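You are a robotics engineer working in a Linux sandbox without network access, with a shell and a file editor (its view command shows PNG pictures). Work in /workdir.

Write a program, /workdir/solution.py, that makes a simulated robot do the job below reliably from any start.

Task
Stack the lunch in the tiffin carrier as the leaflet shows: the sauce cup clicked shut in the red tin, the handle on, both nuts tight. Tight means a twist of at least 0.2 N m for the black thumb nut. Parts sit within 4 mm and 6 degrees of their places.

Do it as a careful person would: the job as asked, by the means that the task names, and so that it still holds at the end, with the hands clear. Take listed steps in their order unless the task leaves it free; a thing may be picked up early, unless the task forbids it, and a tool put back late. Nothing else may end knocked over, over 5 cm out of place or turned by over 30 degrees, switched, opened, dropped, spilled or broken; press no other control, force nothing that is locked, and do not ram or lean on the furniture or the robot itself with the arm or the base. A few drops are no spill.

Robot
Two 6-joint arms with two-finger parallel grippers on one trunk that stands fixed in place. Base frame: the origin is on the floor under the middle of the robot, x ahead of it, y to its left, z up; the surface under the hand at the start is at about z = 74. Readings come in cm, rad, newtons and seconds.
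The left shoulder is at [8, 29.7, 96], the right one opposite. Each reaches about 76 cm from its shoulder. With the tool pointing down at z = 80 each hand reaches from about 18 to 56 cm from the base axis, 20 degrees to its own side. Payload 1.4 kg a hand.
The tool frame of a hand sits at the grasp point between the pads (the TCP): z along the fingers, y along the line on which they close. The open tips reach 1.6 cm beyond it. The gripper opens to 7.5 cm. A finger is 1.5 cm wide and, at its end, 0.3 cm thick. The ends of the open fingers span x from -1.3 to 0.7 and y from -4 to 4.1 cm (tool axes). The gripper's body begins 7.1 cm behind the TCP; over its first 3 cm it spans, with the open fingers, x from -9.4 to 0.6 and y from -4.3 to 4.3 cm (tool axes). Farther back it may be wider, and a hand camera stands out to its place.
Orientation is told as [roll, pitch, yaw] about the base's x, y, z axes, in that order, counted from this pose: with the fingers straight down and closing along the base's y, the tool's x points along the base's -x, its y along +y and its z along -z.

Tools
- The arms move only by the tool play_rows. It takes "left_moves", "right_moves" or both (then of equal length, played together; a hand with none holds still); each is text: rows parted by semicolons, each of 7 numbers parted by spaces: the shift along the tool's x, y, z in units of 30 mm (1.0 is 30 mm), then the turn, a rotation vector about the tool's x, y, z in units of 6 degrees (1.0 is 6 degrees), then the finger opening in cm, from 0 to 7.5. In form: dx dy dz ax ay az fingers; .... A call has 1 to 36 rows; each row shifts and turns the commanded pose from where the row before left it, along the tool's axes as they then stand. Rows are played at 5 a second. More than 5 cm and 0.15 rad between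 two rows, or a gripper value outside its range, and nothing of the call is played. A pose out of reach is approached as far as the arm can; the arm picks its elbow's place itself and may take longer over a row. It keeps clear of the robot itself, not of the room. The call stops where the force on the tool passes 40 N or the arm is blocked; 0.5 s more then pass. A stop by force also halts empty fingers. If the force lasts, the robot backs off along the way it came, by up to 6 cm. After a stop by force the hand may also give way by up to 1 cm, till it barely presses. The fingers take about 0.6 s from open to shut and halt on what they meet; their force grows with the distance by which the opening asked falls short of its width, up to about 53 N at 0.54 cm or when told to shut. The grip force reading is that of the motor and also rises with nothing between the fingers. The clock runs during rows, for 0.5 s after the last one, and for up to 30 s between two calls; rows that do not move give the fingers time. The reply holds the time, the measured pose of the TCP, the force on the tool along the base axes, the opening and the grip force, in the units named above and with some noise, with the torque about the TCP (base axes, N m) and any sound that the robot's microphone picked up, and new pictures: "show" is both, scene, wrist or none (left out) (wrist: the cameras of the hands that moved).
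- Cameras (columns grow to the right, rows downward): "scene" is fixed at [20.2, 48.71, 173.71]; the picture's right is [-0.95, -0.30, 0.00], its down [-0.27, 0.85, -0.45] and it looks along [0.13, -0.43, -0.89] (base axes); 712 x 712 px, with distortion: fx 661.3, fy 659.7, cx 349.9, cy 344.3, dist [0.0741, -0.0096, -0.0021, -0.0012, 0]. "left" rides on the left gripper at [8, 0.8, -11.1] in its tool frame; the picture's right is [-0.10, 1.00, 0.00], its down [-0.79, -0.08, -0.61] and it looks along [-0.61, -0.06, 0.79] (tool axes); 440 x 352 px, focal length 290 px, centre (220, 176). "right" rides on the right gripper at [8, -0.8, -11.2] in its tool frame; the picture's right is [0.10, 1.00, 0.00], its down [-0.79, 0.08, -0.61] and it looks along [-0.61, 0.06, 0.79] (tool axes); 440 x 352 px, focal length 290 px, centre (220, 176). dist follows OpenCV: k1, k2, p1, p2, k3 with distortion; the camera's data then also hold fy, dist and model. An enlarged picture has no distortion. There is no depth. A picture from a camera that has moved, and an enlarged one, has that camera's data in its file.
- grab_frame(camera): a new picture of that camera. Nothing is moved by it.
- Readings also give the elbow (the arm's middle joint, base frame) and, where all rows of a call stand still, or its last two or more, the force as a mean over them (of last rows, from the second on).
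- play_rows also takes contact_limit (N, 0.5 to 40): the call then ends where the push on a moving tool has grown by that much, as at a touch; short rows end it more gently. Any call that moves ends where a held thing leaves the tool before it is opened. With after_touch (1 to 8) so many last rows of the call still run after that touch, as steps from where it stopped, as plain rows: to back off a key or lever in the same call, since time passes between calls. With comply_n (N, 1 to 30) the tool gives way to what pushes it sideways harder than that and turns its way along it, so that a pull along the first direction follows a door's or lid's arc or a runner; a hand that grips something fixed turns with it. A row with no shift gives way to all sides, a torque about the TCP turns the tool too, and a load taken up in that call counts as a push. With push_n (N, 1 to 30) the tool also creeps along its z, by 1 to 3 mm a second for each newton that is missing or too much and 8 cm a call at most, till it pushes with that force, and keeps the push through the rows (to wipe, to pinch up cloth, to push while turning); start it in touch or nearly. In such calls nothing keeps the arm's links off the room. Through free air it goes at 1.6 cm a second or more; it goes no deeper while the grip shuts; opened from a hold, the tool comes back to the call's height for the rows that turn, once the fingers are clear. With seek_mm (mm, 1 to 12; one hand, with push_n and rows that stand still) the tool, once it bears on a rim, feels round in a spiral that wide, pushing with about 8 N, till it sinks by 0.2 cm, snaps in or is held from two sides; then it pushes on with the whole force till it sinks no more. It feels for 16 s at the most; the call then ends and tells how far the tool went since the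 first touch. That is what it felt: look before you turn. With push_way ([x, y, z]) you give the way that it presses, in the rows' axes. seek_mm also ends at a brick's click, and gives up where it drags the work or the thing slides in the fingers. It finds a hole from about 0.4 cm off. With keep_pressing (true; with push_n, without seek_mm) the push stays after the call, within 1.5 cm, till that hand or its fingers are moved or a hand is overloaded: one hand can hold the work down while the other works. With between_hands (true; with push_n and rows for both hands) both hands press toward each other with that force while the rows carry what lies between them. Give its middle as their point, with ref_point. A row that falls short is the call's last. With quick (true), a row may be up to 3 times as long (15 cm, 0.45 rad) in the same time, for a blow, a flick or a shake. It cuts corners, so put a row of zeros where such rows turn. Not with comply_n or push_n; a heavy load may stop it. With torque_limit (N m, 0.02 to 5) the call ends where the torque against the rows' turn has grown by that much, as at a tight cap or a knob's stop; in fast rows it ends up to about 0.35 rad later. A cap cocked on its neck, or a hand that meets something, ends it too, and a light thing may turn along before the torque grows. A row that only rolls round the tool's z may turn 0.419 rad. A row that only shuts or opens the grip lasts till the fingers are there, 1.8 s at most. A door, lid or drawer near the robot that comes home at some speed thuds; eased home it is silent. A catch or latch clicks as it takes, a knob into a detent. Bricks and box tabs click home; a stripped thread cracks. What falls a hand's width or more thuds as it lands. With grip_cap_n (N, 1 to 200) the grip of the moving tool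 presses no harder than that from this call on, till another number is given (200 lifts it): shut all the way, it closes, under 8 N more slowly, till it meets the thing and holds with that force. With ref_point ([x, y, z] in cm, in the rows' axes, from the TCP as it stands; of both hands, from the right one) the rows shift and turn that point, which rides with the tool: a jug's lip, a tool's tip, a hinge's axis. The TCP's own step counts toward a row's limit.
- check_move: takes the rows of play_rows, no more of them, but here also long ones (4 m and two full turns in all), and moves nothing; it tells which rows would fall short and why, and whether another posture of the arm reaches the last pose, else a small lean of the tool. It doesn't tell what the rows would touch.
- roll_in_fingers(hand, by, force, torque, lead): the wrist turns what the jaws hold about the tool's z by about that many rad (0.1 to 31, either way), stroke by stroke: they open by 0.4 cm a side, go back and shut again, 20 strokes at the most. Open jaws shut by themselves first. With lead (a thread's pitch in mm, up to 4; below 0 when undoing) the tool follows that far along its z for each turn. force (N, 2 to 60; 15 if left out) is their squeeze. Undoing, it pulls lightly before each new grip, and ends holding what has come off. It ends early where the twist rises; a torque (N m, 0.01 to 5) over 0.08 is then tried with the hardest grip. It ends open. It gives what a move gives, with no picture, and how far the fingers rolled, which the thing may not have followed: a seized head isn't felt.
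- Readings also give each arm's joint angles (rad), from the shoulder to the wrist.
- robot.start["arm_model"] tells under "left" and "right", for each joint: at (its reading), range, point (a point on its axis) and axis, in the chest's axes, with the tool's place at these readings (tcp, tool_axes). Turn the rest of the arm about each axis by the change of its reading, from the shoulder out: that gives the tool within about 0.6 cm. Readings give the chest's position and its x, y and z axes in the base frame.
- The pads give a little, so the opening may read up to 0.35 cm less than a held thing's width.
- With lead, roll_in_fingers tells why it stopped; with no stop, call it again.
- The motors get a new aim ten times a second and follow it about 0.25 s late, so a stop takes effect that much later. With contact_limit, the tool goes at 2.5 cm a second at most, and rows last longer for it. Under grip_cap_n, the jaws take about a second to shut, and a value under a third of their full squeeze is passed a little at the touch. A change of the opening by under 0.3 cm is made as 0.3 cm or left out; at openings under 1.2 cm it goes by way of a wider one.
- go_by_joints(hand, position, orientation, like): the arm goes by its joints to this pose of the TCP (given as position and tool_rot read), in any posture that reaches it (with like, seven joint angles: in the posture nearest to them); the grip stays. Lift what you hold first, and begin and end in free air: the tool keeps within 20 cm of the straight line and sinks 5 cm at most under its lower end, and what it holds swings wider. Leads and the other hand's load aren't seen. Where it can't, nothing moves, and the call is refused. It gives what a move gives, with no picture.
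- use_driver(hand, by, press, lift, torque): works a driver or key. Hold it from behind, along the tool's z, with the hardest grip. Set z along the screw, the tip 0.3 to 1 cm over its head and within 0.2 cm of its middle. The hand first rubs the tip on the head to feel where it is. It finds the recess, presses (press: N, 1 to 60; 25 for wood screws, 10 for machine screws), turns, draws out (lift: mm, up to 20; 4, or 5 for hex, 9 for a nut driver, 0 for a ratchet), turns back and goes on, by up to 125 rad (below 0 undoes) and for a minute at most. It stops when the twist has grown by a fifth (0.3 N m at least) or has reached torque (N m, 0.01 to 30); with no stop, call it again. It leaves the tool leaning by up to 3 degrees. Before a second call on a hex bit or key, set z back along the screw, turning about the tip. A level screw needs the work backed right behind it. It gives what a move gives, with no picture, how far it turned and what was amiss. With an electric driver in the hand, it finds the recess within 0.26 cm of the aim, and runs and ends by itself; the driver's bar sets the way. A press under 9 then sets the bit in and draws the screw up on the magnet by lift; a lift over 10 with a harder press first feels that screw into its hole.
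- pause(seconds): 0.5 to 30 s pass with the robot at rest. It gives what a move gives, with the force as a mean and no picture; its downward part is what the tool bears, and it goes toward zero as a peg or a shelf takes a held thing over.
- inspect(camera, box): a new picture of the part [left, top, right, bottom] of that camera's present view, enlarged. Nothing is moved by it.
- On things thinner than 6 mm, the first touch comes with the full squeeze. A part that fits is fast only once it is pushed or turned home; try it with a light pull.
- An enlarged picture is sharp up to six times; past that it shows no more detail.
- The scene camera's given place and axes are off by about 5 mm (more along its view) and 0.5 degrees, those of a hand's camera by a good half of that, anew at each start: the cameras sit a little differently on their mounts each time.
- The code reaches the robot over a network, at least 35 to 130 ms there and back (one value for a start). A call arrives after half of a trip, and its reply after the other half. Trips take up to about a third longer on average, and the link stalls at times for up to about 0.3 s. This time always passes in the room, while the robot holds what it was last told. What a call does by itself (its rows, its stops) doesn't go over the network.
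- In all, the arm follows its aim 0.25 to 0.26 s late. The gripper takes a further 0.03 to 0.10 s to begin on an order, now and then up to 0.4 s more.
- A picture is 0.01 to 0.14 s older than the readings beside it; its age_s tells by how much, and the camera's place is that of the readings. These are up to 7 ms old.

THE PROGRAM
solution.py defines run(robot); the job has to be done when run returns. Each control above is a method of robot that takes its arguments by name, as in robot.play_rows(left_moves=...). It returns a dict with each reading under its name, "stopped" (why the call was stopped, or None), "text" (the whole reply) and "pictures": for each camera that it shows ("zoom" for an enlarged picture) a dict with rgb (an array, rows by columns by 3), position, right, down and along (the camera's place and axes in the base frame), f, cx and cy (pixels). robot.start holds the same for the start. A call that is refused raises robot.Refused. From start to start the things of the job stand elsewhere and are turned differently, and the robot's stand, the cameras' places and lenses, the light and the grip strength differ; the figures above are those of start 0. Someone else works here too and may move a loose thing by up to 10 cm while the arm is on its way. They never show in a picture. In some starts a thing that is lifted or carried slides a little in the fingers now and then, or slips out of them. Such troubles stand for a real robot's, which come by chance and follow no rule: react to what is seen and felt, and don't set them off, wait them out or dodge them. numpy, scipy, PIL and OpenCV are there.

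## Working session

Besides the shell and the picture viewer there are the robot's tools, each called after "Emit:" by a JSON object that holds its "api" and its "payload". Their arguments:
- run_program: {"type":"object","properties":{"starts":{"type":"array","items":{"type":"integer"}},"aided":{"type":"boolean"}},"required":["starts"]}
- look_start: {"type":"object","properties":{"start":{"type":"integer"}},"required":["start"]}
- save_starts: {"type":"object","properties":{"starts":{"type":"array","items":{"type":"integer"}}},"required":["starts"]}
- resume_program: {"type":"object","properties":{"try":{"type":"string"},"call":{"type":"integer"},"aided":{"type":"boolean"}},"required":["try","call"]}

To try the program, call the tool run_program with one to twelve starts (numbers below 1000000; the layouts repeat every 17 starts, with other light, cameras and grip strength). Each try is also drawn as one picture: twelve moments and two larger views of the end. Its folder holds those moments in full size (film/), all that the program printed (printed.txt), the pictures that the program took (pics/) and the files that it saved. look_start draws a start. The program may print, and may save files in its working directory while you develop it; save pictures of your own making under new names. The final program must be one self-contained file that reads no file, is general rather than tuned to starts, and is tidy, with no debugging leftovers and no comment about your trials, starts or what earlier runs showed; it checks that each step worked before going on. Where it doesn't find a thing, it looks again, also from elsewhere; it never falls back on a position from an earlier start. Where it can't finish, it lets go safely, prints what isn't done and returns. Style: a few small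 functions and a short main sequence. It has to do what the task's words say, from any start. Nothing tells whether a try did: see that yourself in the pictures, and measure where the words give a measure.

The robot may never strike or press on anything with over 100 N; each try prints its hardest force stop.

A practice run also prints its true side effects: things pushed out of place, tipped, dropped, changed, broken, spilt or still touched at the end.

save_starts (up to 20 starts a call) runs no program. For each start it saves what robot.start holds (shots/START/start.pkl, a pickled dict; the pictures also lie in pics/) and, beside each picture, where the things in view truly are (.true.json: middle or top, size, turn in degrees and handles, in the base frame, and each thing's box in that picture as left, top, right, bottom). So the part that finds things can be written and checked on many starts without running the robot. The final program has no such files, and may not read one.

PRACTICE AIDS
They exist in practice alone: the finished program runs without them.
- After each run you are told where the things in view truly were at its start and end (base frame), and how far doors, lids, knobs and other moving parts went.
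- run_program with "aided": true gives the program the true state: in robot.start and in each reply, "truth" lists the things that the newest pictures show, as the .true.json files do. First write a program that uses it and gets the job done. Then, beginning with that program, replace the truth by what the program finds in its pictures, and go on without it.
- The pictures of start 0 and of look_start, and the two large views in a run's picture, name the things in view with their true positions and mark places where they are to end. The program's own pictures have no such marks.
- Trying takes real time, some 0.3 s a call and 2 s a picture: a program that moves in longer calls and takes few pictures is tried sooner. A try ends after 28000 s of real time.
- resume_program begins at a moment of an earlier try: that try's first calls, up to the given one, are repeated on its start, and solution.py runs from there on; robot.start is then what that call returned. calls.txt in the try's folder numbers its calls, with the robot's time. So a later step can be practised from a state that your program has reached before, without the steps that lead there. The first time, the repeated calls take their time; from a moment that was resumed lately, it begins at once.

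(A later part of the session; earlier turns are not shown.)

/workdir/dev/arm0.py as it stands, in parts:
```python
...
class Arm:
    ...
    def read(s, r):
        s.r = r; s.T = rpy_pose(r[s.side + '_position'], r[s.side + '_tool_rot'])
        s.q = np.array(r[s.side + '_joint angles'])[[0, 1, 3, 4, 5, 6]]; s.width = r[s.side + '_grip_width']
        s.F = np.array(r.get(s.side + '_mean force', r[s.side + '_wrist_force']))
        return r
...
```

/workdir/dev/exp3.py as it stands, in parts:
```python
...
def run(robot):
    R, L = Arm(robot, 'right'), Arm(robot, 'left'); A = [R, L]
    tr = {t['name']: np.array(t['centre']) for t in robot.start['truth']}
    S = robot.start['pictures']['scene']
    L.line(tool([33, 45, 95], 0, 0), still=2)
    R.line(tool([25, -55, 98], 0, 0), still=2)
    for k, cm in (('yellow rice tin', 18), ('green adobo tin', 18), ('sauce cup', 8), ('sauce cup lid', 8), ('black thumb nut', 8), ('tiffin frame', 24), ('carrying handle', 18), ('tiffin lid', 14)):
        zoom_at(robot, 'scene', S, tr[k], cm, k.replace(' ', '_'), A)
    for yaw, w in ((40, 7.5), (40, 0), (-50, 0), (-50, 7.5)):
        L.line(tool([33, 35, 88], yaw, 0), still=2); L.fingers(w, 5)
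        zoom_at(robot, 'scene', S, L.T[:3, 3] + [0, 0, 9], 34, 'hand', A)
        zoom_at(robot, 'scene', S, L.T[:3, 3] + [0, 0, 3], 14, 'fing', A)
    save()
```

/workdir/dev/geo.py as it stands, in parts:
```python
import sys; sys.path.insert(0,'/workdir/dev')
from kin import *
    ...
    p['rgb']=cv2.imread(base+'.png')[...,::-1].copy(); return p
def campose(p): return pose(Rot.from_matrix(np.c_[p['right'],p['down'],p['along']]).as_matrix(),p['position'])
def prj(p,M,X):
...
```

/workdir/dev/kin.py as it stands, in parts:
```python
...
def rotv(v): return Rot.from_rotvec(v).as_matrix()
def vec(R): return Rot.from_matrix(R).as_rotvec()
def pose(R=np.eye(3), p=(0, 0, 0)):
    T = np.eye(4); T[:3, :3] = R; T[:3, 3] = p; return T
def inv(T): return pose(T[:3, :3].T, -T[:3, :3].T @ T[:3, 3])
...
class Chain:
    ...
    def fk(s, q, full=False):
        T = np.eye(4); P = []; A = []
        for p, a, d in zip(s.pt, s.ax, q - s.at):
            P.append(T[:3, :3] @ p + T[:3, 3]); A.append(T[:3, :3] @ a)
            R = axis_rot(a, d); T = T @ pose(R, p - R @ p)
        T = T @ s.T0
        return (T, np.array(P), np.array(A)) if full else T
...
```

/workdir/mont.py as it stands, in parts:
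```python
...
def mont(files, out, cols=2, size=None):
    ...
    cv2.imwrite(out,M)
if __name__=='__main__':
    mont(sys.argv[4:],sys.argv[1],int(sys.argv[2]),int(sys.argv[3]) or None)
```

View /tmp/d.png

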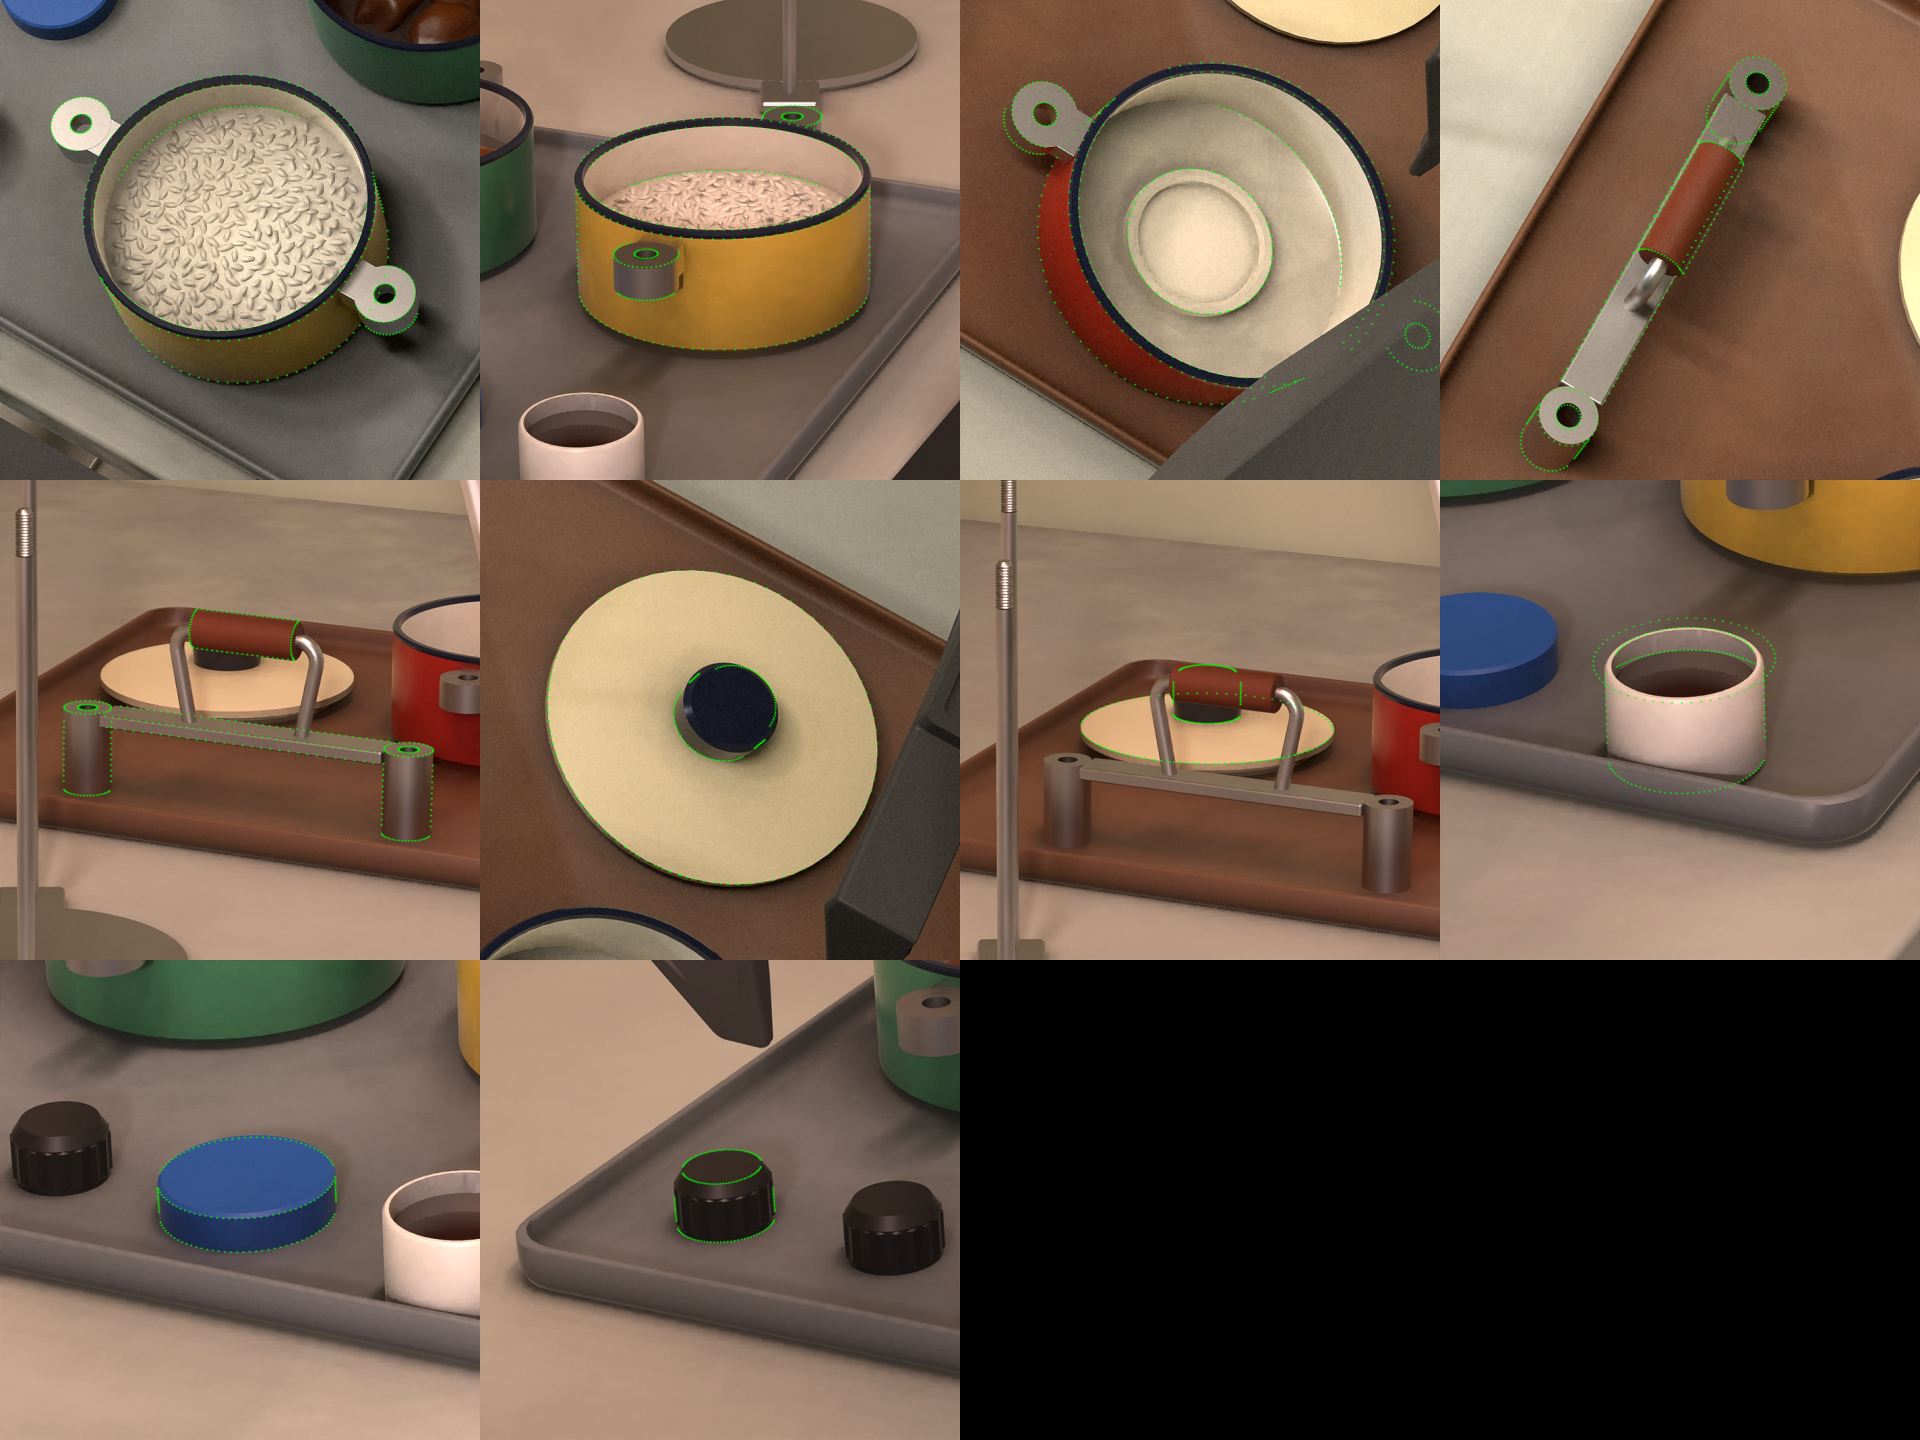

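```bash
cd /workdir
cat > dev/vis.py <<'E'
import cv2
def apply(T, X): return np.asarray(X, float) @ T[:3, :3].T + T[:3, 3]
def ring(z, r, x=0.0, side=0, sign=0, span=1.45, gap=None, weight=1.0):
    """A level circle; side 1 keeps the half toward the eye, -1 the far half. sign 1: brighter outside."""
    def sample(eye, step):
        mid = np.arctan2(eye[1], eye[0] - x) + np.pi * (side < 0)
        half = span if side else np.pi
        n = max(int(2 * half * r / step), 10)
        a = mid + half * (2 * (np.arange(n) + 0.5) / n - 1)
        if gap: a = a[gap(r * np.cos(a) + x, r * np.sin(a))]
        out = np.c_[np.cos(a), np.sin(a), 0 * a]
        return out * r + [x, 0, z], np.c_[-out[:, 1], out[:, 0], 0 * a], out, sign, weight
    return sample
def line(a, b, weight=1.0):
    a, b = np.array(a, float), np.array(b, float)
    def sample(eye, step):
        n = max(int(np.linalg.norm(b - a) / step), 3)
        along = np.tile((b - a) / np.linalg.norm(b - a), (n, 1))
        return a + np.outer((np.arange(n) + 0.5) / n, b - a), along, along, 0, weight
    return sample
def outline(a, b, r, sign=0, weight=1.0):
    """The two sides of a cylinder with the axis a-b, as they show from the eye."""
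    a, b = np.array(a, float), np.array(b, float); axis = (b - a) / np.linalg.norm(b - a)
    def sample(eye, step):
        d = eye - a - axis * ((eye - a) @ axis); c = min(r / np.linalg.norm(d), 1.0); d /= np.linalg.norm(d)
        X, along = line(a, b)(eye, step)[:2]
        out = np.repeat([c * d + s * np.sqrt(1 - c * c) * np.cross(axis, d) for s in (1, -1)], len(X), 0)
        return np.vstack([X, X]) + r * out, np.vstack([along, along]), out, sign, weight * (c < 1)
    return sample
def wall(z0, z1, r, x=0.0, **k): return outline([x, 0, z0], [x, 0, z1], r, **k)
def tube(z0, z1, outer, inner=-1.0, x=0.0):
    def blocks(X, eye):
        d = eye - X; dz = np.where(np.abs(d[:, 2]) < 1e-6, 1e-6, d[:, 2])
        t = np.sort([(z0 + 0.03 - X[:, 2]) / dz, (z1 - 0.03 - X[:, 2]) / dz], 0).clip(0, 1)
        p, d = X[:, :2] - [x, 0], d[:, :2]
        at = lambda s: np.linalg.norm(p + d * s[:, None], axis=1)
        closest = at(np.clip(-(p * d).sum(1) / ((d * d).sum(1) + 1e-9), t[0], t[1]))
        return (t[1] > t[0]) & (closest < outer - 0.03) & (np.maximum(at(t[0]), at(t[1])) > inner + 0.03)
    return blocks
def hull(corners, grow=-0.03):
    from scipy.spatial import ConvexHull
    planes = ConvexHull(corners).equations
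    def blocks(X, eye):
        a = X @ planes[:, :3].T + planes[:, 3] - grow; b = eye @ planes[:, :3].T + planes[:, 3] - grow
        t = a / np.where(np.abs(a - b) < 1e-9, 1e-9, a - b)
        enter = np.where(a > 0, np.where(b > 0, 2, t), 0).max(1); leave = np.where((b > 0) & (a <= 0), t, 1).min(1)
        return enter < leave
    return blocks
def box(x, y, z): return hull([(a, b, c) for a in x for b in y for c in z])
class Shape:
    def __init__(s, edges, solids): s.edges, s.solids = edges, solids
    def hides(s, X, eye):
        return np.any([b(X, eye) for b in s.solids], 0) if s.solids else np.zeros(len(X), bool)
    def sample(s, eye, step):
        parts = [e(eye, step) for e in s.edges]
        cols = [np.vstack([p[i] for p in parts]) for i in range(3)] + [np.concatenate([np.full(len(p[0]), p[i], float) for p in parts]) for i in (3, 4)]
        keep = ~s.hides(cols[0], eye) & (cols[4] > 0)
        return [c[keep] for c in cols]
ROD = 7.0
def tin_shape(full):
    edges = [ring(5, 5.2, side=1, sign=-1), ring(4.79, 5.2, side=-1, sign=-1), ring(4.79, 5.5, side=1, sign=1), ring(5, 5.5, side=-1, sign=1),
             wall(0.6, 4.6, 5.5), ring(0.42, 5.5, side=1, weight=0.5)]
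    solids = [tube(0.4, 5, 5.5, 5.2), tube(0, 2.8 if full else 0.6, 5.3)]
    for x in (-ROD, ROD):
        free = lambda a, b: (np.abs(a) > 6.4)
        edges += [ring(4.66, 0.41, x, weight=2), ring(4.66, 1.15, x, gap=free, weight=1.5), ring(3.42, 1.15, x, side=1, gap=free)]
        solids += [tube(3.42, 4.66, 1.15, 0.41, x)]
    if not full: edges += [ring(1.2, 2.55, side=-1, weight=0.5)]
    return Shape(edges, solids)
def frame_shape():
    edges = [ring(0.4, 5.8, gap=lambda a, b: np.abs(b) > 1.3)]
    solids = [tube(0, 0.4, 5.8)]
    for s in (-1, 1):
        edges += [wall(0.8, 18.9, 0.3, s * ROD), ring(19.2, 0.2, s * ROD, side=-1, span=1.0), line([s * 8.3, -1.1, 0.38], [s * 8.3, 1.1, 0.38])]
        edges += [line([s * 5.8, y, 0.38], [s * 8.2, y, 0.38]) for y in (-1.2, 1.2)]
        solids += [tube(0, 19.1, 0.3, x=s * ROD)]
    return Shape(edges, solids)
def handle_shape():
    edges = [outline([-2.1, 0, 7.4], [2.1, 0, 7.4], 0.8)] + [line([-5.9, y, 3.48], [5.9, y, 3.48]) for y in (-0.8, 0.8)]
    solids = [box((-6.2, 6.2), (-0.8, 0.8), (3.05, 3.5)), hull([(x, 0.8 * np.cos(a), 7.4 + 0.8 * np.sin(a)) for x in (-2.2, 2.2) for a in np.arange(12) * np.pi / 6])]
    for x in (-ROD, ROD):
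        edges += [ring(3.5, 0.41, x, weight=2), ring(3.5, 1.0, x, gap=lambda a, b: np.abs(a) > 6.3, weight=1.5), wall(0.2, 3.0, 1.0, x), ring(0, 1.0, x, side=1, weight=0.5)]
        solids += [tube(0, 3.5, 1.0, 0.41, x)]
    return Shape(edges, solids)
SHAPES = {
    'frame': frame_shape(), 'yellow': tin_shape(True), 'green': tin_shape(True), 'red': tin_shape(False), 'handle': handle_shape(),
    'lid': Shape([ring(0.7, 5.65, side=-1, sign=-1), ring(0.7, 5.65, side=1, sign=-1), wall(1.3, 2.8, 1.5, sign=1), ring(2.85, 1.47, side=-1, sign=1), ring(1.3, 1.5, side=1, sign=1)], [tube(0, 0.7, 5.65), tube(0.7, 2.85, 1.5)]),
    'cup': Shape([ring(2.8, 2.03, side=-1, sign=-1), ring(2.8, 1.84, side=1, sign=1), wall(0.3, 2.6, 2.05, sign=-1), ring(0.08, 2.03, side=1, sign=-1)], [tube(0, 2.8, 2.03, 1.84), tube(0, 1.9, 2)]),
    'cap': Shape([ring(1.03, 2.38, side=-1), wall(0.1, 0.95, 2.4), ring(0.03, 2.4, side=1)], [tube(0, 1.0, 2.38)]),
    'nut': Shape([ring(1.7, 1.1, side=-1, sign=1, span=0.9), wall(0.1, 1.3, 1.3, sign=1), ring(0.03, 1.3, side=1, sign=1)], [tube(0, 1.4, 1.3), tube(0, 1.7, 1.1)]),
}
def hand_shape(width):
    solids = [box((-9.8, 1.1), (-4.8, 4.8), (-20, -6.6))]
    for s in (-1, 1):
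        solids.append(hull([(x, s * (width / 2 + y), z) for z, xs, ys in ((1.6, (-0.8, 0.7), (-0.1, 0.3)), (-4.5, (-6.5, 0.7), (0, 2.2)), (-7, (-9.4, 0.7), (0, 2.4))) for x in xs for y in ys], 0.25))
    return Shape([], solids)
class View:
    """One picture as a pinhole view; T is the camera's pose in the base frame."""
    def __init__(s, picture, T=None, blockers=()):
        s.rgb, s.f, s.c = picture['rgb'], picture['f'], np.array([picture['cx'], picture['cy']]) - 0.5
        s.T = T if T is not None else pose(Rot.from_matrix(np.c_[picture['right'], picture['down'], picture['along']]).as_matrix(), picture['position'])
        if picture.get('dist') is not None:
            K = lambda fy: np.array([[s.f, 0, s.c[0]], [0, fy, s.c[1]], [0, 0, 1]])
            s.rgb = cv2.remap(s.rgb, *cv2.initUndistortRectifyMap(K(picture.get('fy', s.f)), np.array(picture['dist'], float), None, K(s.f), s.rgb.shape[1::-1], cv2.CV_32FC1), cv2.INTER_LINEAR, borderMode=cv2.BORDER_REPLICATE)
        s.size = np.array(s.rgb.shape[1::-1]); s.blockers = list(blockers)
        s.img = cv2.GaussianBlur(np.sqrt(s.rgb.astype(np.float32) + 10), (0, 0), 0.7)
    def project(s, X):
        Y = apply(inv(s.T), X)
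        return Y[..., :2] / np.maximum(Y[..., 2:], 0.5) * s.f + s.c
    def inside(s, u, margin=3): return ((u > margin) & (u < s.size - 1 - margin)).all(-1)
    def points(s, shape, T, others=(), spacing=5):
        """The visible edge points of a shape at pose T: (place in the shape, tangent, sign along the picture normal, weight)."""
        eye = apply(inv(T), s.T[:3, 3])
        X, along, out, sign, weight = shape.sample(eye, max(spacing * np.linalg.norm(eye - [0, 0, 3]) / s.f, 0.06))
        W = apply(T, X); u = s.project(W); keep = s.inside(u)
        for other, P in list(others) + [(b, s.T @ P) for b, P in s.blockers]:
            keep &= ~other.hides(apply(inv(P), W), apply(inv(P), s.T[:3, 3]))
        t = s.project(apply(T, X + 0.01 * along)) - u
        n = t[:, ::-1] * [1, -1] / (np.linalg.norm(t, axis=1)[:, None] + 1e-9)
        sign = sign * np.sign(((s.project(apply(T, X + 0.01 * out)) - u) * n).sum(1))
        return X[keep], u[keep], n[keep], sign[keep], weight[keep]
    def profiles(s, u, n, sign, reach):
        """Edge strength along each normal, in half-pixel steps."""
        d = np.arange(-reach - 0.5, reach + 0.51, 0.5); t = n[:, ::-1] * [1, -1]; P = 0
        for k in (-2, -1, 0, 1, 2):
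            g = (u[:, None] + n[:, None] * d[:, None] + k * t[:, None]).astype(np.float32)
            P = P + cv2.remap(s.img, g[..., 0], g[..., 1], cv2.INTER_LINEAR, borderMode=cv2.BORDER_REPLICATE) / 5
        D = P[:, 2:] - P[:, :-2]
        return d[1:-1], np.linalg.norm(D, axis=2) * np.where(D.sum(2) * sign[:, None] < 0, 0.15, 1)
    def edges(s, u, n, sign, reach):
        """For each point the offset of the likeliest edge, and its strength."""
        d, G = s.profiles(u, n, sign, np.ceil(reach))
        peak = (G[:, 1:-1] >= G[:, :-2]) & (G[:, 1:-1] >= G[:, 2:])
        k = (np.sqrt(G[:, 1:-1]) * peak * np.exp(-(d[1:-1] / reach) ** 2)).argmax(1) + 1
        i = np.arange(len(k)); a, b, c = G[i, k - 1], G[i, k], G[i, k + 1]
        return d[k] + 0.25 * np.clip((a - c) / (a - 2 * b + c - 1e-9), -1, 1), b * peak[i, k - 1]
def nudge(T, x): return T @ pose(rotv(x[3:]), x[:3])
def draw(v, things, scale=2):
    im = cv2.resize(np.clip(v.rgb[..., ::-1] * (100 / v.rgb.mean()), 0, 255).astype(np.uint8), None, fx=scale, fy=scale, interpolation=cv2.INTER_CUBIC)
    for i, (sh, T) in enumerate(things):
        for u in v.points(sh, T, things[:i] + things[i + 1:])[1]: cv2.circle(im, tuple((((u + .5) * scale - .5) * 16).astype(int)), 12, (0, 255, 0), -1, cv2.LINE_AA, 4)
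    return im
E
cat > /tmp/cal.py <<'E'
import sys; sys.path[:0]=['/workdir/dev','/workdir']
from kin import *; from mont import mont
exec(open('/workdir/dev/vis.py').read())
import pickle, json
NM={'tiffin frame':'frame','yellow rice tin':'yellow','green adobo tin':'green','red sauce tin':'red','sauce cup':'cup','tiffin lid':'lid','carrying handle':'handle','sauce cup lid':'cap','black thumb nut':'nut'}
def truths(tl): return [(NM[t['name']],pose(rotv([0,0,np.radians(t['yaw'])]),[*t['centre'][:2],t['foot_top_z'][0]])) for t in tl if t['name'] in NM]
def campts(v,things):
    o=[]
    for i,(sh,T) in enumerate(things):
        X,u,n,sg,w=v.points(sh,T,things[:i]+things[i+1:],3); o.append((apply(T,X),u,n,sg,w,np.full(len(w),i)))
    return [np.concatenate(c) for c in zip(*o)]
def coarse(v,things,R=36):
    best=(-1,)
    T0=v.T.copy(); gx,gy=[cv2.GaussianBlur(cv2.Sobel(v.img,cv2.CV_32F,*o),(0,0),1) for o in ((1,0),(0,1))]
    W,u,n,sg,w,_=[c[::2] for c in campts(v,things)]
    for lev,(rg,st,rr) in enumerate(((.12,.012,np.arange(-.09,.091,.03)),(.012,.004,(-.015,0,.015)))):
        for a in np.arange(-rg,rg+1e-6,st):
            for b in np.arange(-rg,rg+1e-6,st):
                for c in rr:
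                    v.T=nudge(T0,[0,0,0,a,b,c]); q=v.project(W); ok=v.inside(q); q=np.round(q[ok]).astype(int)
                    D=gx[q[:,1],q[:,0]]*n[ok,:1]+gy[q[:,1],q[:,0]]*n[ok,1:]
                    s=(np.sqrt(np.linalg.norm(D,axis=1))*np.where(D.sum(1)*sg[ok]<0,.3,1)).sum()
                    if s>best[0]: best=(s,v.T)
        T0=best[1]
    v.T=T0
def fitcam(v,things,reaches=(6,5,4,3,3,2,2,1.5,1.5)):
    for r in reaches:
        W,u,n,sg,w,_=campts(v,things); d,g=v.edges(u,n,sg,r); w=w*np.minimum(g/.5,1); T0=v.T; J=[]
        for k in range(6):
            v.T=nudge(T0,np.eye(6)[k]*1e-4); J.append(((v.project(W)-u)*n).sum(1)/1e-4)
        J=np.array(J).T; x=np.zeros(6)
        for it in range(6):
            ww=w/(1+((d-J@x)/(r/4))**2); H=J.T@(J*ww[:,None])+np.eye(6)*1; x=np.linalg.solve(H,J.T@(ww*d))
        v.T=nudge(T0,x)
    return np.median(np.abs(d-J@x)),H,(W,u,n,d,ww,_)
if __name__=='__main__':
    L=pickle.load(open('runs/004_start7/log.pkl','rb'))
    th=[(SHAPES[k],T) for k,T in truths(json.load(open('shots/7/pics/000_scene.true.json'))['things'])]
    ims=[]; out=[]; last=None
    for i,p in enumerate(L):
        h=p['cam']; v=View(p); T0=v.T.copy(); v.blockers=[(hand_shape(7.5),inv(v.T)@p['T'][h])]
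        if p['tag']=='cal' or last is None or i==44: coarse(v,th)
        else: v.T=T0@last
        m,H,_=fitcam(v,th); last=inv(T0)@v.T
        tool=v.T@inv(T0)@p['T'][h]
        out.append(dict(h=h,tag=p['tag'],q=p['q'][h],Tr=p['T'][h],C0=T0,C=v.T,H=H,m=m,F=p['F'][h]))
        if p['tag']=='cal': print(i,h[0],p['q'][h].round(2),'dp',(tool[:3,3]-p['T'][h][:3,3]).round(2),'dw',np.degrees(vec(tool[:3,:3]@p['T'][h][:3,:3].T)).round(1),round(m,2))
        if i in (0,3,5,7,22,24,27,44): ims.append(draw(v,th,1))
    pickle.dump(out,open('/tmp/cal.pkl','wb')); mont(ims,'/tmp/d.png',4)
E
cp /tmp/cal.py dev/cal.py; time python3 /tmp/cal.py
```

```text
0 r [-0.37 -0.12  2.06  0.95  1.36 -0.6 ] dp [ 0.08  0.36 -0.24] dw [ 0.1  2.5 -1.5] 0.34
1 r [-0.36  0.44  1.41  1.43  1.24 -0.69] dp [ 0.19  0.14 -0.05] dw [-0.7  2.3 -1.3] 0.45
2 r [ 0.17 -0.01  2.02  0.97  1.76 -0.3 ] dp [ 0.14 -0.13 -0.04] dw [-1.   1.5 -1.4] 0.32
3 r [ 0.1   0.03  1.86  1.17  1.66 -0.13] dp [ 0.13 -0.04 -0.02] dw [-1.2  1.4 -1.2] 0.32
4 r [-0.15  0.32  1.57  1.33  1.59  0.24] dp [ 0.37 -0.06 -0.04] dw [-0.6  1.7 -1. ] 0.28
5 r [0.25 0.46 1.5  1.34 1.79 0.5 ] dp [ 0.48 -0.23  0.15] dw [-1.2  1.  -1.1] 0.35
6 r [-0.09  0.45  1.55  1.27  1.39 -1.2 ] dp [ 0.    0.07 -0.09] dw [-1.3  1.9 -1.2] 0.41
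7 r [-0.14 -0.5   2.35  0.94  1.43  0.05] dp [ 0.08  0.06 -0.2 ] dw [-0.4  2.  -1.8] 0.42
8 r [-0.3  -0.46  2.52  0.6   1.21 -1.14] dp [-0.04  0.11 -0.41] dw [ 0.5  2.7 -1.6] 0.44
9 r [-0.06 -0.55  2.56  0.62  1.5  -0.19] dp [-0.02  0.04 -0.32] dw [-0.2  1.6 -1.8] 0.43
10 r [-0.13 -0.41  2.52  0.6   1.35 -0.76] dp [-0.13  0.06 -0.29] dw [-0.2  2.3 -1.6] 0.46
11 r [-0.46  0.04  2.06  0.92  1.24 -0.1 ] dp [ 0.14  0.34 -0.07] dw [ 0.2  2.7 -1.2] 0.32
12 r [ 0.24  0.12  2.07  0.8   1.76 -0.71] dp [ 0.01 -0.27 -0.02] dw [-0.8  1.3 -1.4] 0.33
13 r [ 0.02  0.04  2.1   0.74  1.55 -0.72] dp [-0.06  0.01 -0.24] dw [-0.7  2.  -1.5] 0.34
14 r [-0.13  0.37  1.58  1.19  1.48 -1.26] dp [-0.07  0.13 -0.11] dw [-0.9  1.8 -1.3] 0.47
15 r [ 0.67 -0.02  2.13  1.01  2.1   0.96] dp [ 0.47 -0.5   0.1 ] dw [-1.6  0.3 -1. ] 0.38
16 r [-0.26 -0.15  2.01  1.1   1.45 -1.16] dp [-0.05  0.16 -0.21] dw [-0.1  2.1 -1.5] 0.3
17 r [-0.39  0.26  1.67  1.23  1.17 -1.35] dp [ 0.01  0.23 -0.21] dw [-0.1  2.9 -1.2] 0.45
18 r [ 0.11  0.04  2.    0.93  1.73 -0.79] dp [ 0.02 -0.23 -0.12] dw [-0.8  1.7 -1.5] 0.35
19 r [ 0.07 -0.47  2.5   0.69  1.7   0.2 ] dp [ 0.08 -0.03 -0.2 ] dw [-0.7  1.7 -1.7] 0.47
20 r [-0.27  0.44  1.59  1.32  1.29 -0.34] dp [0.3  0.19 0.11] dw [-1.2  2.3 -0.9] 0.32
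21 r [0.19 0.42 1.52 1.4  1.8  1.  ] dp [ 0.53 -0.35  0.11] dw [-1.   1.  -1.2] 0.36
22 l [ 0.55  0.12  1.95  1.06  1.85 -0.5 ] dp [0.07 0.73 0.19] dw [ 2.  -0.2 -0.8] 0.36
23 l [0.15 0.27 1.79 1.1  1.73 0.56] dp [-0.25  0.14  0.04] dw [ 1.7  0.8 -1.1] 0.36
24 l [-0.32  0.32  1.63  1.34  1.3  -1.34] dp [ 0.05  0.01 -0.05] dw [ 1.   1.  -1.2] 0.3
25 l [-0.14 -0.55  2.38  0.97  1.37 -0.17] dp [-0.4   0.26 -0.55] dw [ 1.1  1.1 -0.1] 0.35
26 l [-0.13 -0.55  2.39  0.97  1.38 -0.15] dp [-0.38  0.3  -0.54] dw [ 1.   1.2 -0.1] 0.37
27 l [0.25 0.38 1.59 1.36 1.79 1.31] dp [-0.09  0.22  0.03] dw [ 1.4  0.6 -1.1] 0.4
28 l [-0.4   0.01  1.95  1.14  1.24 -0.59] dp [-0.37 -0.16 -0.13] dw [ 0.9  1.7 -0.8] 0.39
29 l [-0.04 -0.49  2.46  0.76  1.54  0.87] dp [-0.31  0.08 -0.66] dw [1.2 1.3 0. ] 0.37
30 l [-0.02 -0.17  2.34  0.62  1.32 -0.7 ] dp [-0.23  0.34 -0.39] dw [1.6 1.2 0. ] 0.39
31 l [-0.1  -0.09  2.13  0.96  1.37  0.37] dp [-0.45  0.02 -0.3 ] dw [ 1.2  1.3 -0.7] 0.38
32 l [-0.03 -0.41  2.42  0.87  1.55  0.66] dp [-0.32  0.14 -0.46] dw [ 1.3  1.5 -0.2] 0.39
33 l [ 0.33 -0.11  2.03  1.1   1.68 -0.54] dp [-0.    0.55 -0.01] dw [ 2.   0.6 -0.7] 0.35
34 l [ 0.04 -0.54  2.45  0.91  1.47 -0.58] dp [-0.22  0.41 -0.4 ] dw [ 1.6  0.9 -0.3] 0.32
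35 l [ 0.33 -0.09  2.25  0.74  1.89  1.12] dp [-0.21  0.38 -0.28] dw [ 1.8  1.  -0.4] 0.45
36 l [-0.18  0.25  1.85  1.1   1.48  0.44] dp [-0.26 -0.15 -0.12] dw [ 1.3  1.2 -0.9] 0.28
37 l [ 0.27 -0.27  2.33  0.74  1.72 -0.51] dp [-0.12  0.66 -0.19] dw [ 1.7  0.8 -0.1] 0.38
38 l [-0.04 -0.46  2.48  0.71  1.49  0.05] dp [-0.4   0.24 -0.51] dw [ 1.3  1.2 -0.3] 0.4
39 l [0.41 0.13 1.96 1.02 1.84 0.9 ] dp [-0.18  0.54 -0.06] dw [ 1.9  0.4 -0.6] 0.44
40 l [ 0.36 -0.42  2.5   0.69  1.75  0.42] dp [-0.23  0.56 -0.44] dw [ 1.9  0.5 -0.4] 0.39
41 l [ 0.2  -0.17  2.12  0.93  1.59  1.23] dp [-0.39  0.16 -0.39] dw [ 1.9  0.9 -0.7] 0.38
42 l [ 0.36 -0.4   2.41  0.82  1.64 -0.35] dp [-0.04  0.74 -0.26] dw [ 2.   0.5 -0.3] 0.35
43 l [ 0.04 -0.02  2.18  0.76  1.53 -0.31] dp [-0.31  0.32 -0.14] dw [ 1.4  1.1 -0.7] 0.37
real	0m42.557s
user	0m42.198s
sys	0m0.119s
```

View /tmp/d.png

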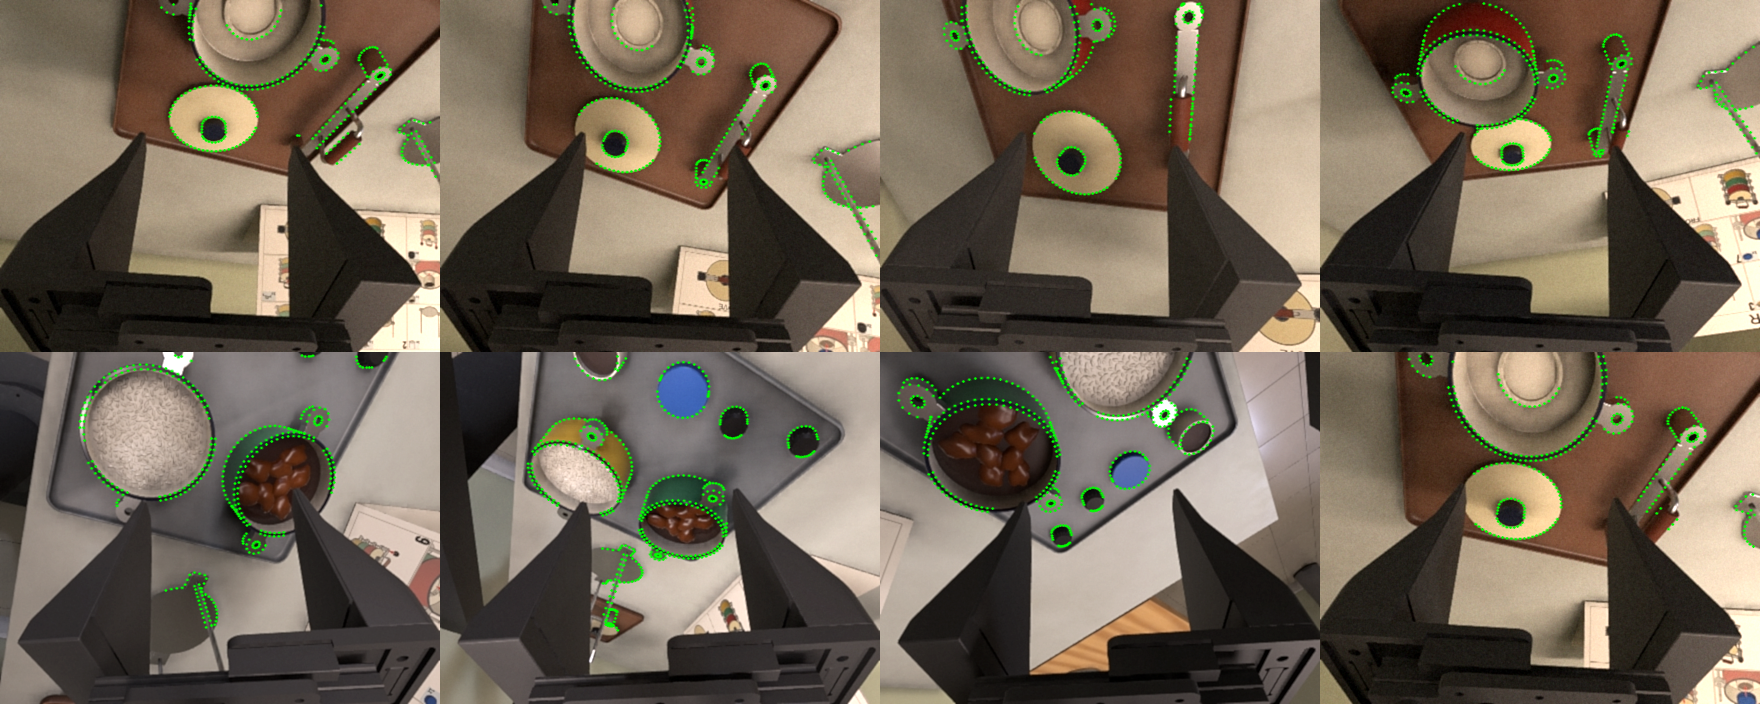

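```bash
cd /workdir; cat > /tmp/b.py <<'E'
import sys; sys.path[:0]=['/workdir/dev','/workdir']
from kin import *
import pickle
from scipy.optimize import least_squares
np.set_printoptions(linewidth=200,suppress=True,precision=2)
D=pickle.load(open('/tmp/cal.pkl','rb')); st=pickle.load(open('shots/7/start.pkl','rb'))
for h in ('right','left'):
    ch=Chain(st,h); d=[o for o in D if o['h']==h and o['tag']=='cal']
    X=inv(d[0]['Tr'])@d[0]['C0']
    print(h,'he spread',np.std([np.r_[(inv(o['Tr'])@o['C0'])[:3,3]] for o in d],0), 'fk-vs-read',np.std([ch.fk(o['q'])[:3,3]-o['Tr'][:3,3] for o in d],0))
    def grav(q):
        T,P,A=ch.fk(q,True); m=[(0.8,(P[1]+P[2])/2),(1.0,(P[2]+P[3])/2),(.4,P[4]),(.9,(P[5]+T[:3,3])/2)]
        return np.array([sum(np.cross(c-P[j],[0,0,-k*.098])@A[j] for i,(k,c) in enumerate(m) if i>=[0,0,1,2,3,3][j]) for j in range(6)])
    for mode in ('off','off+he','off+he+grav','off+he+scale','off+he+base'):
        def pred(x,o):
            dq=x[:6].copy()
            if 'grav' in mode: dq=dq+x[12:18]*grav(o['q'])
            if 'scale' in mode: dq=dq+x[12:18]*(o['q']-ch.at)
            T=ch.fk(o['q']+dq)@inv(ch.fk(o['q']))@o['C0']
            if 'he' in mode: T=T@pose(rotv(x[9:12]),x[6:9])
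            if 'base' in mode: T=pose(rotv(x[15:18]),x[12:15])@T
            return T
        def res(x): 
            r=[]
            for o in d:
                E=inv(o['C'])@pred(x,o); r.append(np.r_[E[:3,3]/.1,np.degrees(vec(E[:3,:3]))/.2])
            return np.r_[np.concatenate(r),x*np.r_[[10]*6,[2]*3,[100]*3,[1]*6]]
        x=least_squares(res,np.zeros(18)).x; r=res(x)[:-18].reshape(-1,6)
        tcp=np.array([((o['C']@inv(X))[:3,3]-(pred(x,o)@inv(X))[:3,3]) for o in d])
        print(mode,'rms mm',r[:,:3].std(0),'deg',r[:,3:].std(0)*.2,'tcp mm',tcp.std(0)*10,'\n   dq',np.degrees(x[:6]),'he',x[6:9],np.degrees(x[9:12]),'ex',x[12:15] if 'base' in mode else np.degrees(x[12:15]),np.degrees(x[15:]))
print('hysteresis: tool pose true minus read (mm, deg), and read step')
ch=Chain(st,'right'); d=[o for o in D if o['tag']!='cal']; X=inv(d[0]['Tr'])@d[0]['C0']; e0=None
for i,o in enumerate(d):
    T=o['C']@inv(X); e=np.r_[10*(T[:3,3]-o['Tr'][:3,3]),np.degrees(vec(T[:3,:3]@o['Tr'][:3,:3].T))]
    if e0 is None: e0=e
    print(o['tag'],10*(o['Tr'][:3,3]-d[0]['Tr'][:3,3]),e-e0)
E
python3 /tmp/b.py
```

```text
right he spread [0.02 0.02 0.02] fk-vs-read [0.02 0.02 0.03]
off rms mm [2.06 2.67 1.4 ] deg [0.18 0.24 0.21] tcp mm [1.32 2.29 2.22] 
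   dq [ 0.37  1.75 -1.59  1.6   1.03  1.7 ] he [0. 0. 0.] [0. 0. 0.] ex [0. 0. 0.] [0. 0. 0.]
off+he rms mm [1.74 2.43 0.97] deg [0.16 0.23 0.21] tcp mm [1.73 1.46 1.89] 
   dq [ 0.12  1.17 -1.58  2.1   1.    1.47] he [0.04 0.03 0.42] [0.12 0.03 0.  ] ex [0. 0. 0.] [0. 0. 0.]
off+he+grav rms mm [1.42 1.51 1.01] deg [0.21 0.18 0.22] tcp mm [1.39 1.58 0.73] 
   dq [ 0.12  1.02 -8.19  2.57  0.97  1.46] he [ 0.05 -0.1   0.49] [ 0.12 -0.04 -0.02] ex [-0.    0.06  1.34] [-0.54  0.26 -2.81]
off+he+scale rms mm [1.12 1.08 1.27] deg [0.19 0.18 0.17] tcp mm [0.97 0.94 1.27] 
   dq [ 0.24  1.5  -3.25  3.42  1.06  1.46] he [ 0.1  -0.3   0.63] [-0.08  0.04  0.01] ex [-0.49  0.94  1.91] [ 0.86 -0.56 -0.12]
off+he+base rms mm [0.8  0.77 0.74] deg [0.15 0.21 0.22] tcp mm [0.78 0.62 0.53] 
   dq [-0.45 -0.3   1.02  0.7   1.17  1.31] he [ 0.05  0.14 -0.  ] [-0.03  0.01 -0.03] ex [-0.05  0.4   0.43] [0.19 0.43 0.42]
left he spread [0.03 0.03 0.02] fk-vs-read [0.02 0.02 0.02]
off rms mm [1.85 1.7  1.05] deg [0.15 0.16 0.19] tcp mm [1.1  1.94 1.65] 
   dq [ 0.43  0.36  0.2   0.52  1.46 -0.36] he [0. 0. 0.] [0. 0. 0.] ex [0. 0. 0.] [0. 0. 0.]
off+he rms mm [1.42 1.69 0.71] deg [0.15 0.16 0.19] tcp mm [1.52 1.18 1.37] 
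   dq [ 0.56  0.2  -0.86  1.68  1.43 -0.22] he [ 0.07 -0.44  0.29] [0.1  0.05 0.05] ex [0. 0. 0.] [0. 0. 0.]
off+he+grav rms mm [1.19 0.99 0.8 ] deg [0.17 0.15 0.15] tcp mm [1.11 1.11 0.65] 
   dq [ 0.56 -0.02 -6.26  2.02  1.43 -0.22] he [ 0.07 -0.5   0.35] [0.05 0.06 0.05] ex [0.   0.07 1.11] [-0.35 -0.62 -0.79]
off+he+scale rms mm [1.1  0.76 0.93] deg [0.15 0.15 0.17] tcp mm [0.96 0.95 0.68] 
   dq [ 0.6   0.37 -1.95  2.28  1.42 -0.2 ] he [ 0.08 -0.58  0.42] [0.07 0.08 0.05] ex [-0.21  0.65  1.38] [0.28 0.33 0.  ]
off+he+base rms mm [0.68 0.66 0.66] deg [0.15 0.15 0.16] tcp mm [0.73 0.57 0.46] 
   dq [-1.61 -0.49  1.02  0.9   1.52 -0.11] he [ 0.03 -0.09 -0.18] [0.08 0.09 0.04] ex [ 0.12  0.1  -0.14] [-0.11 -0.36 -2.31]
hysteresis: tool pose true minus read (mm, deg), and read step
hy0 [0. 0. 0.] [0. 0. 0. 0. 0. 0.]
hy0 [-2.1 -0.9 -0.4] [-0.01  0.68  0.08 -0.05  0.01  0.07]
hy0 [-3.4 -1.4 -0.7] [ 0.16  0.62  0.08 -0.02 -0.02 -0.  ]
hy0 [-2.6 -1.3 -0.9] [-0.19  0.46  0.45 -0.09 -0.04 -0.01]
hy0 [-0.9 -0.5 -0.8] [-0.26 -0.57  0.25 -0.05 -0.06 -0.06]
hy0 [ 1.6 -0.6  0.4] [-0.05 -0.63 -0.08 -0.07 -0.02 -0.15]
hy0 [3.4 0.  0. ] [-0.47 -0.86  0.3  -0.02 -0.04 -0.17]
hy0 [ 3.  -0.8  0.3] [-0.02 -0.03 -0.01 -0.04  0.07 -0.07]
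hy1 [ 2.5  1.1 -0.5] [-0.18 -1.02  0.2   0.03  0.09 -0.17]
hy1 [ 2.4  3.6 -0.1] [-0.23 -0.94 -0.14 -0.04  0.06 -0.14]
hy1 [ 1.1  5.8 -1.1] [ 0.02 -0.9  -0.03 -0.05 -0.02 -0.12]
hy1 [ 1.   3.7 -0.8] [ 0.04  0.55 -0.17 -0.07 -0.03  0.1 ]
hy1 [ 1.8  1.7 -0.5] [-0.16  0.45  0.16  0.04 -0.04  0.06]
hy1 [ 1.8  0.2 -0.4] [-0.13  0.54  0.17  0.03 -0.04  0.09]
hy1 [ 3.6 -2.3  0.5] [-0.2   0.62  0.26 -0.04 -0.11  0.02]
hy1 [ 3.6 -1.1  0.9] [-0.17 -0.59 -0.11 -0.07  0.05 -0.15]
hy2 [ 3.  -0.9 -1.3] [ 0.05 -0.78  0.43  0.   -0.12 -0.25]
hy2 [ 3.2 -1.3 -2.7] [-0.39 -0.49  0.59 -0.01 -0.05 -0.14]
hy2 [ 3.3 -1.1 -5.3] [ 0.1  -0.46  0.53 -0.12 -0.   -0.14]
hy2 [ 3.5 -0.7 -5. ] [-0.09 -0.83  0.2  -0.14  0.1  -0.25]
hy2 [ 3.2 -0.8 -3.8] [-0.28 -0.55 -0.01 -0.06  0.13 -0.18]
hy2 [ 3.  -1.2 -2. ] [-0.17 -0.2  -0.18 -0.02  0.06 -0.08]
hy2 [ 2.8 -1.1  0.5] [-0.18 -0.22 -0.29 -0.04  0.01 -0.09]
hy2 [ 2.8 -0.6  0.3] [-0.11 -0.7  -0.02  0.01  0.02 -0.18]
hy3 [2.8 0.1 0. ] [-0.03 -0.34  0.28  0.12 -0.01 -0.11]
hy3 [ 1.7  0.4 -0.5] [-0.14 -0.28 -0.03  0.13  0.01 -0.1 ]
hy3 [ 2.4  0.4 -0.4] [ 0.15 -0.72  0.1   0.1  -0.1  -0.11]
hy3 [ 2.5  0.2 -0.5] [ 0.12 -0.59  0.21  0.1  -0.09 -0.1 ]
hy3 [ 3.8 -1.   0.5] [ 0.2   0.41  0.19  0.04 -0.12  0.1 ]
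hy3 [ 2.9 -1.  -0.3] [ 0.07  0.74  0.1   0.03 -0.06  0.06]
hy3 [ 3.9 -1.5  0.5] [-0.02  0.7   0.13  0.02 -0.05  0.08]
hy3 [ 1.7 -0.1 -0.3] [-0.1  -0.25  0.17  0.13  0.14 -0.16]
hy4 [ 3.3  0.1 -0.2] [-0.17 -0.15  0.34  0.12  0.02 -0.08]
hy4 [ 4.   1.  -0.4] [-0.23 -0.5   0.56  0.07 -0.08 -0.2 ]
hy4 [ 4.5  1.9 -0.3] [-0.2  -0.73  0.82 -0.01 -0.1  -0.04]
hy4 [ 2.1  0.8 -1.2] [ 0.29  0.45  0.14 -0.04  0.    0.12]
hy4 [ 1.7  0.5 -0.7] [ 0.16  0.58  0.05 -0.03  0.03  0.03]
hy4 [ 1.6  0.3 -1.3] [ 0.01  0.58 -0.03 -0.11  0.06  0.07]
hy4 [ 1.6 -0.2 -0.6] [-0.13  0.58 -0.15  0.02  0.05  0.08]
hy4 [ 2.1 -0.5 -0.8] [-0.14  0.6   0.17  0.09 -0.09  0.06]
hy5 [ 3.4 -0.9 -0.9] [-0.02  0.82  0.38 -0.06 -0.1   0.16]
hy5 [ 4.4 -0.3 -0.8] [ 0.02  0.93  0.21 -0.1   0.    0.14]
hy5 [ 4.2 -0.8 -0.7] [ 0.16  0.78  0.07 -0.07 -0.02  0.21]
hy5 [ 3.3 -0.3 -1.2] [ 0.14  0.34 -0.06  0.06  0.05  0.11]
hy5 [ 3.4 -0.4 -1.4] [ 0.    0.1   0.17 -0.04 -0.07 -0.02]
hy5 [ 3.7  0.  -1.2] [-0.17 -0.71 -0.05 -0.02  0.04 -0.18]
hy5 [ 3.8 -0.5 -0.7] [-0.13 -0.73  0.11 -0.1   0.03 -0.26]
hy5 [ 3.9 -0.9 -0.3] [-0.14 -0.18  0.32 -0.03 -0.04 -0.01]
```

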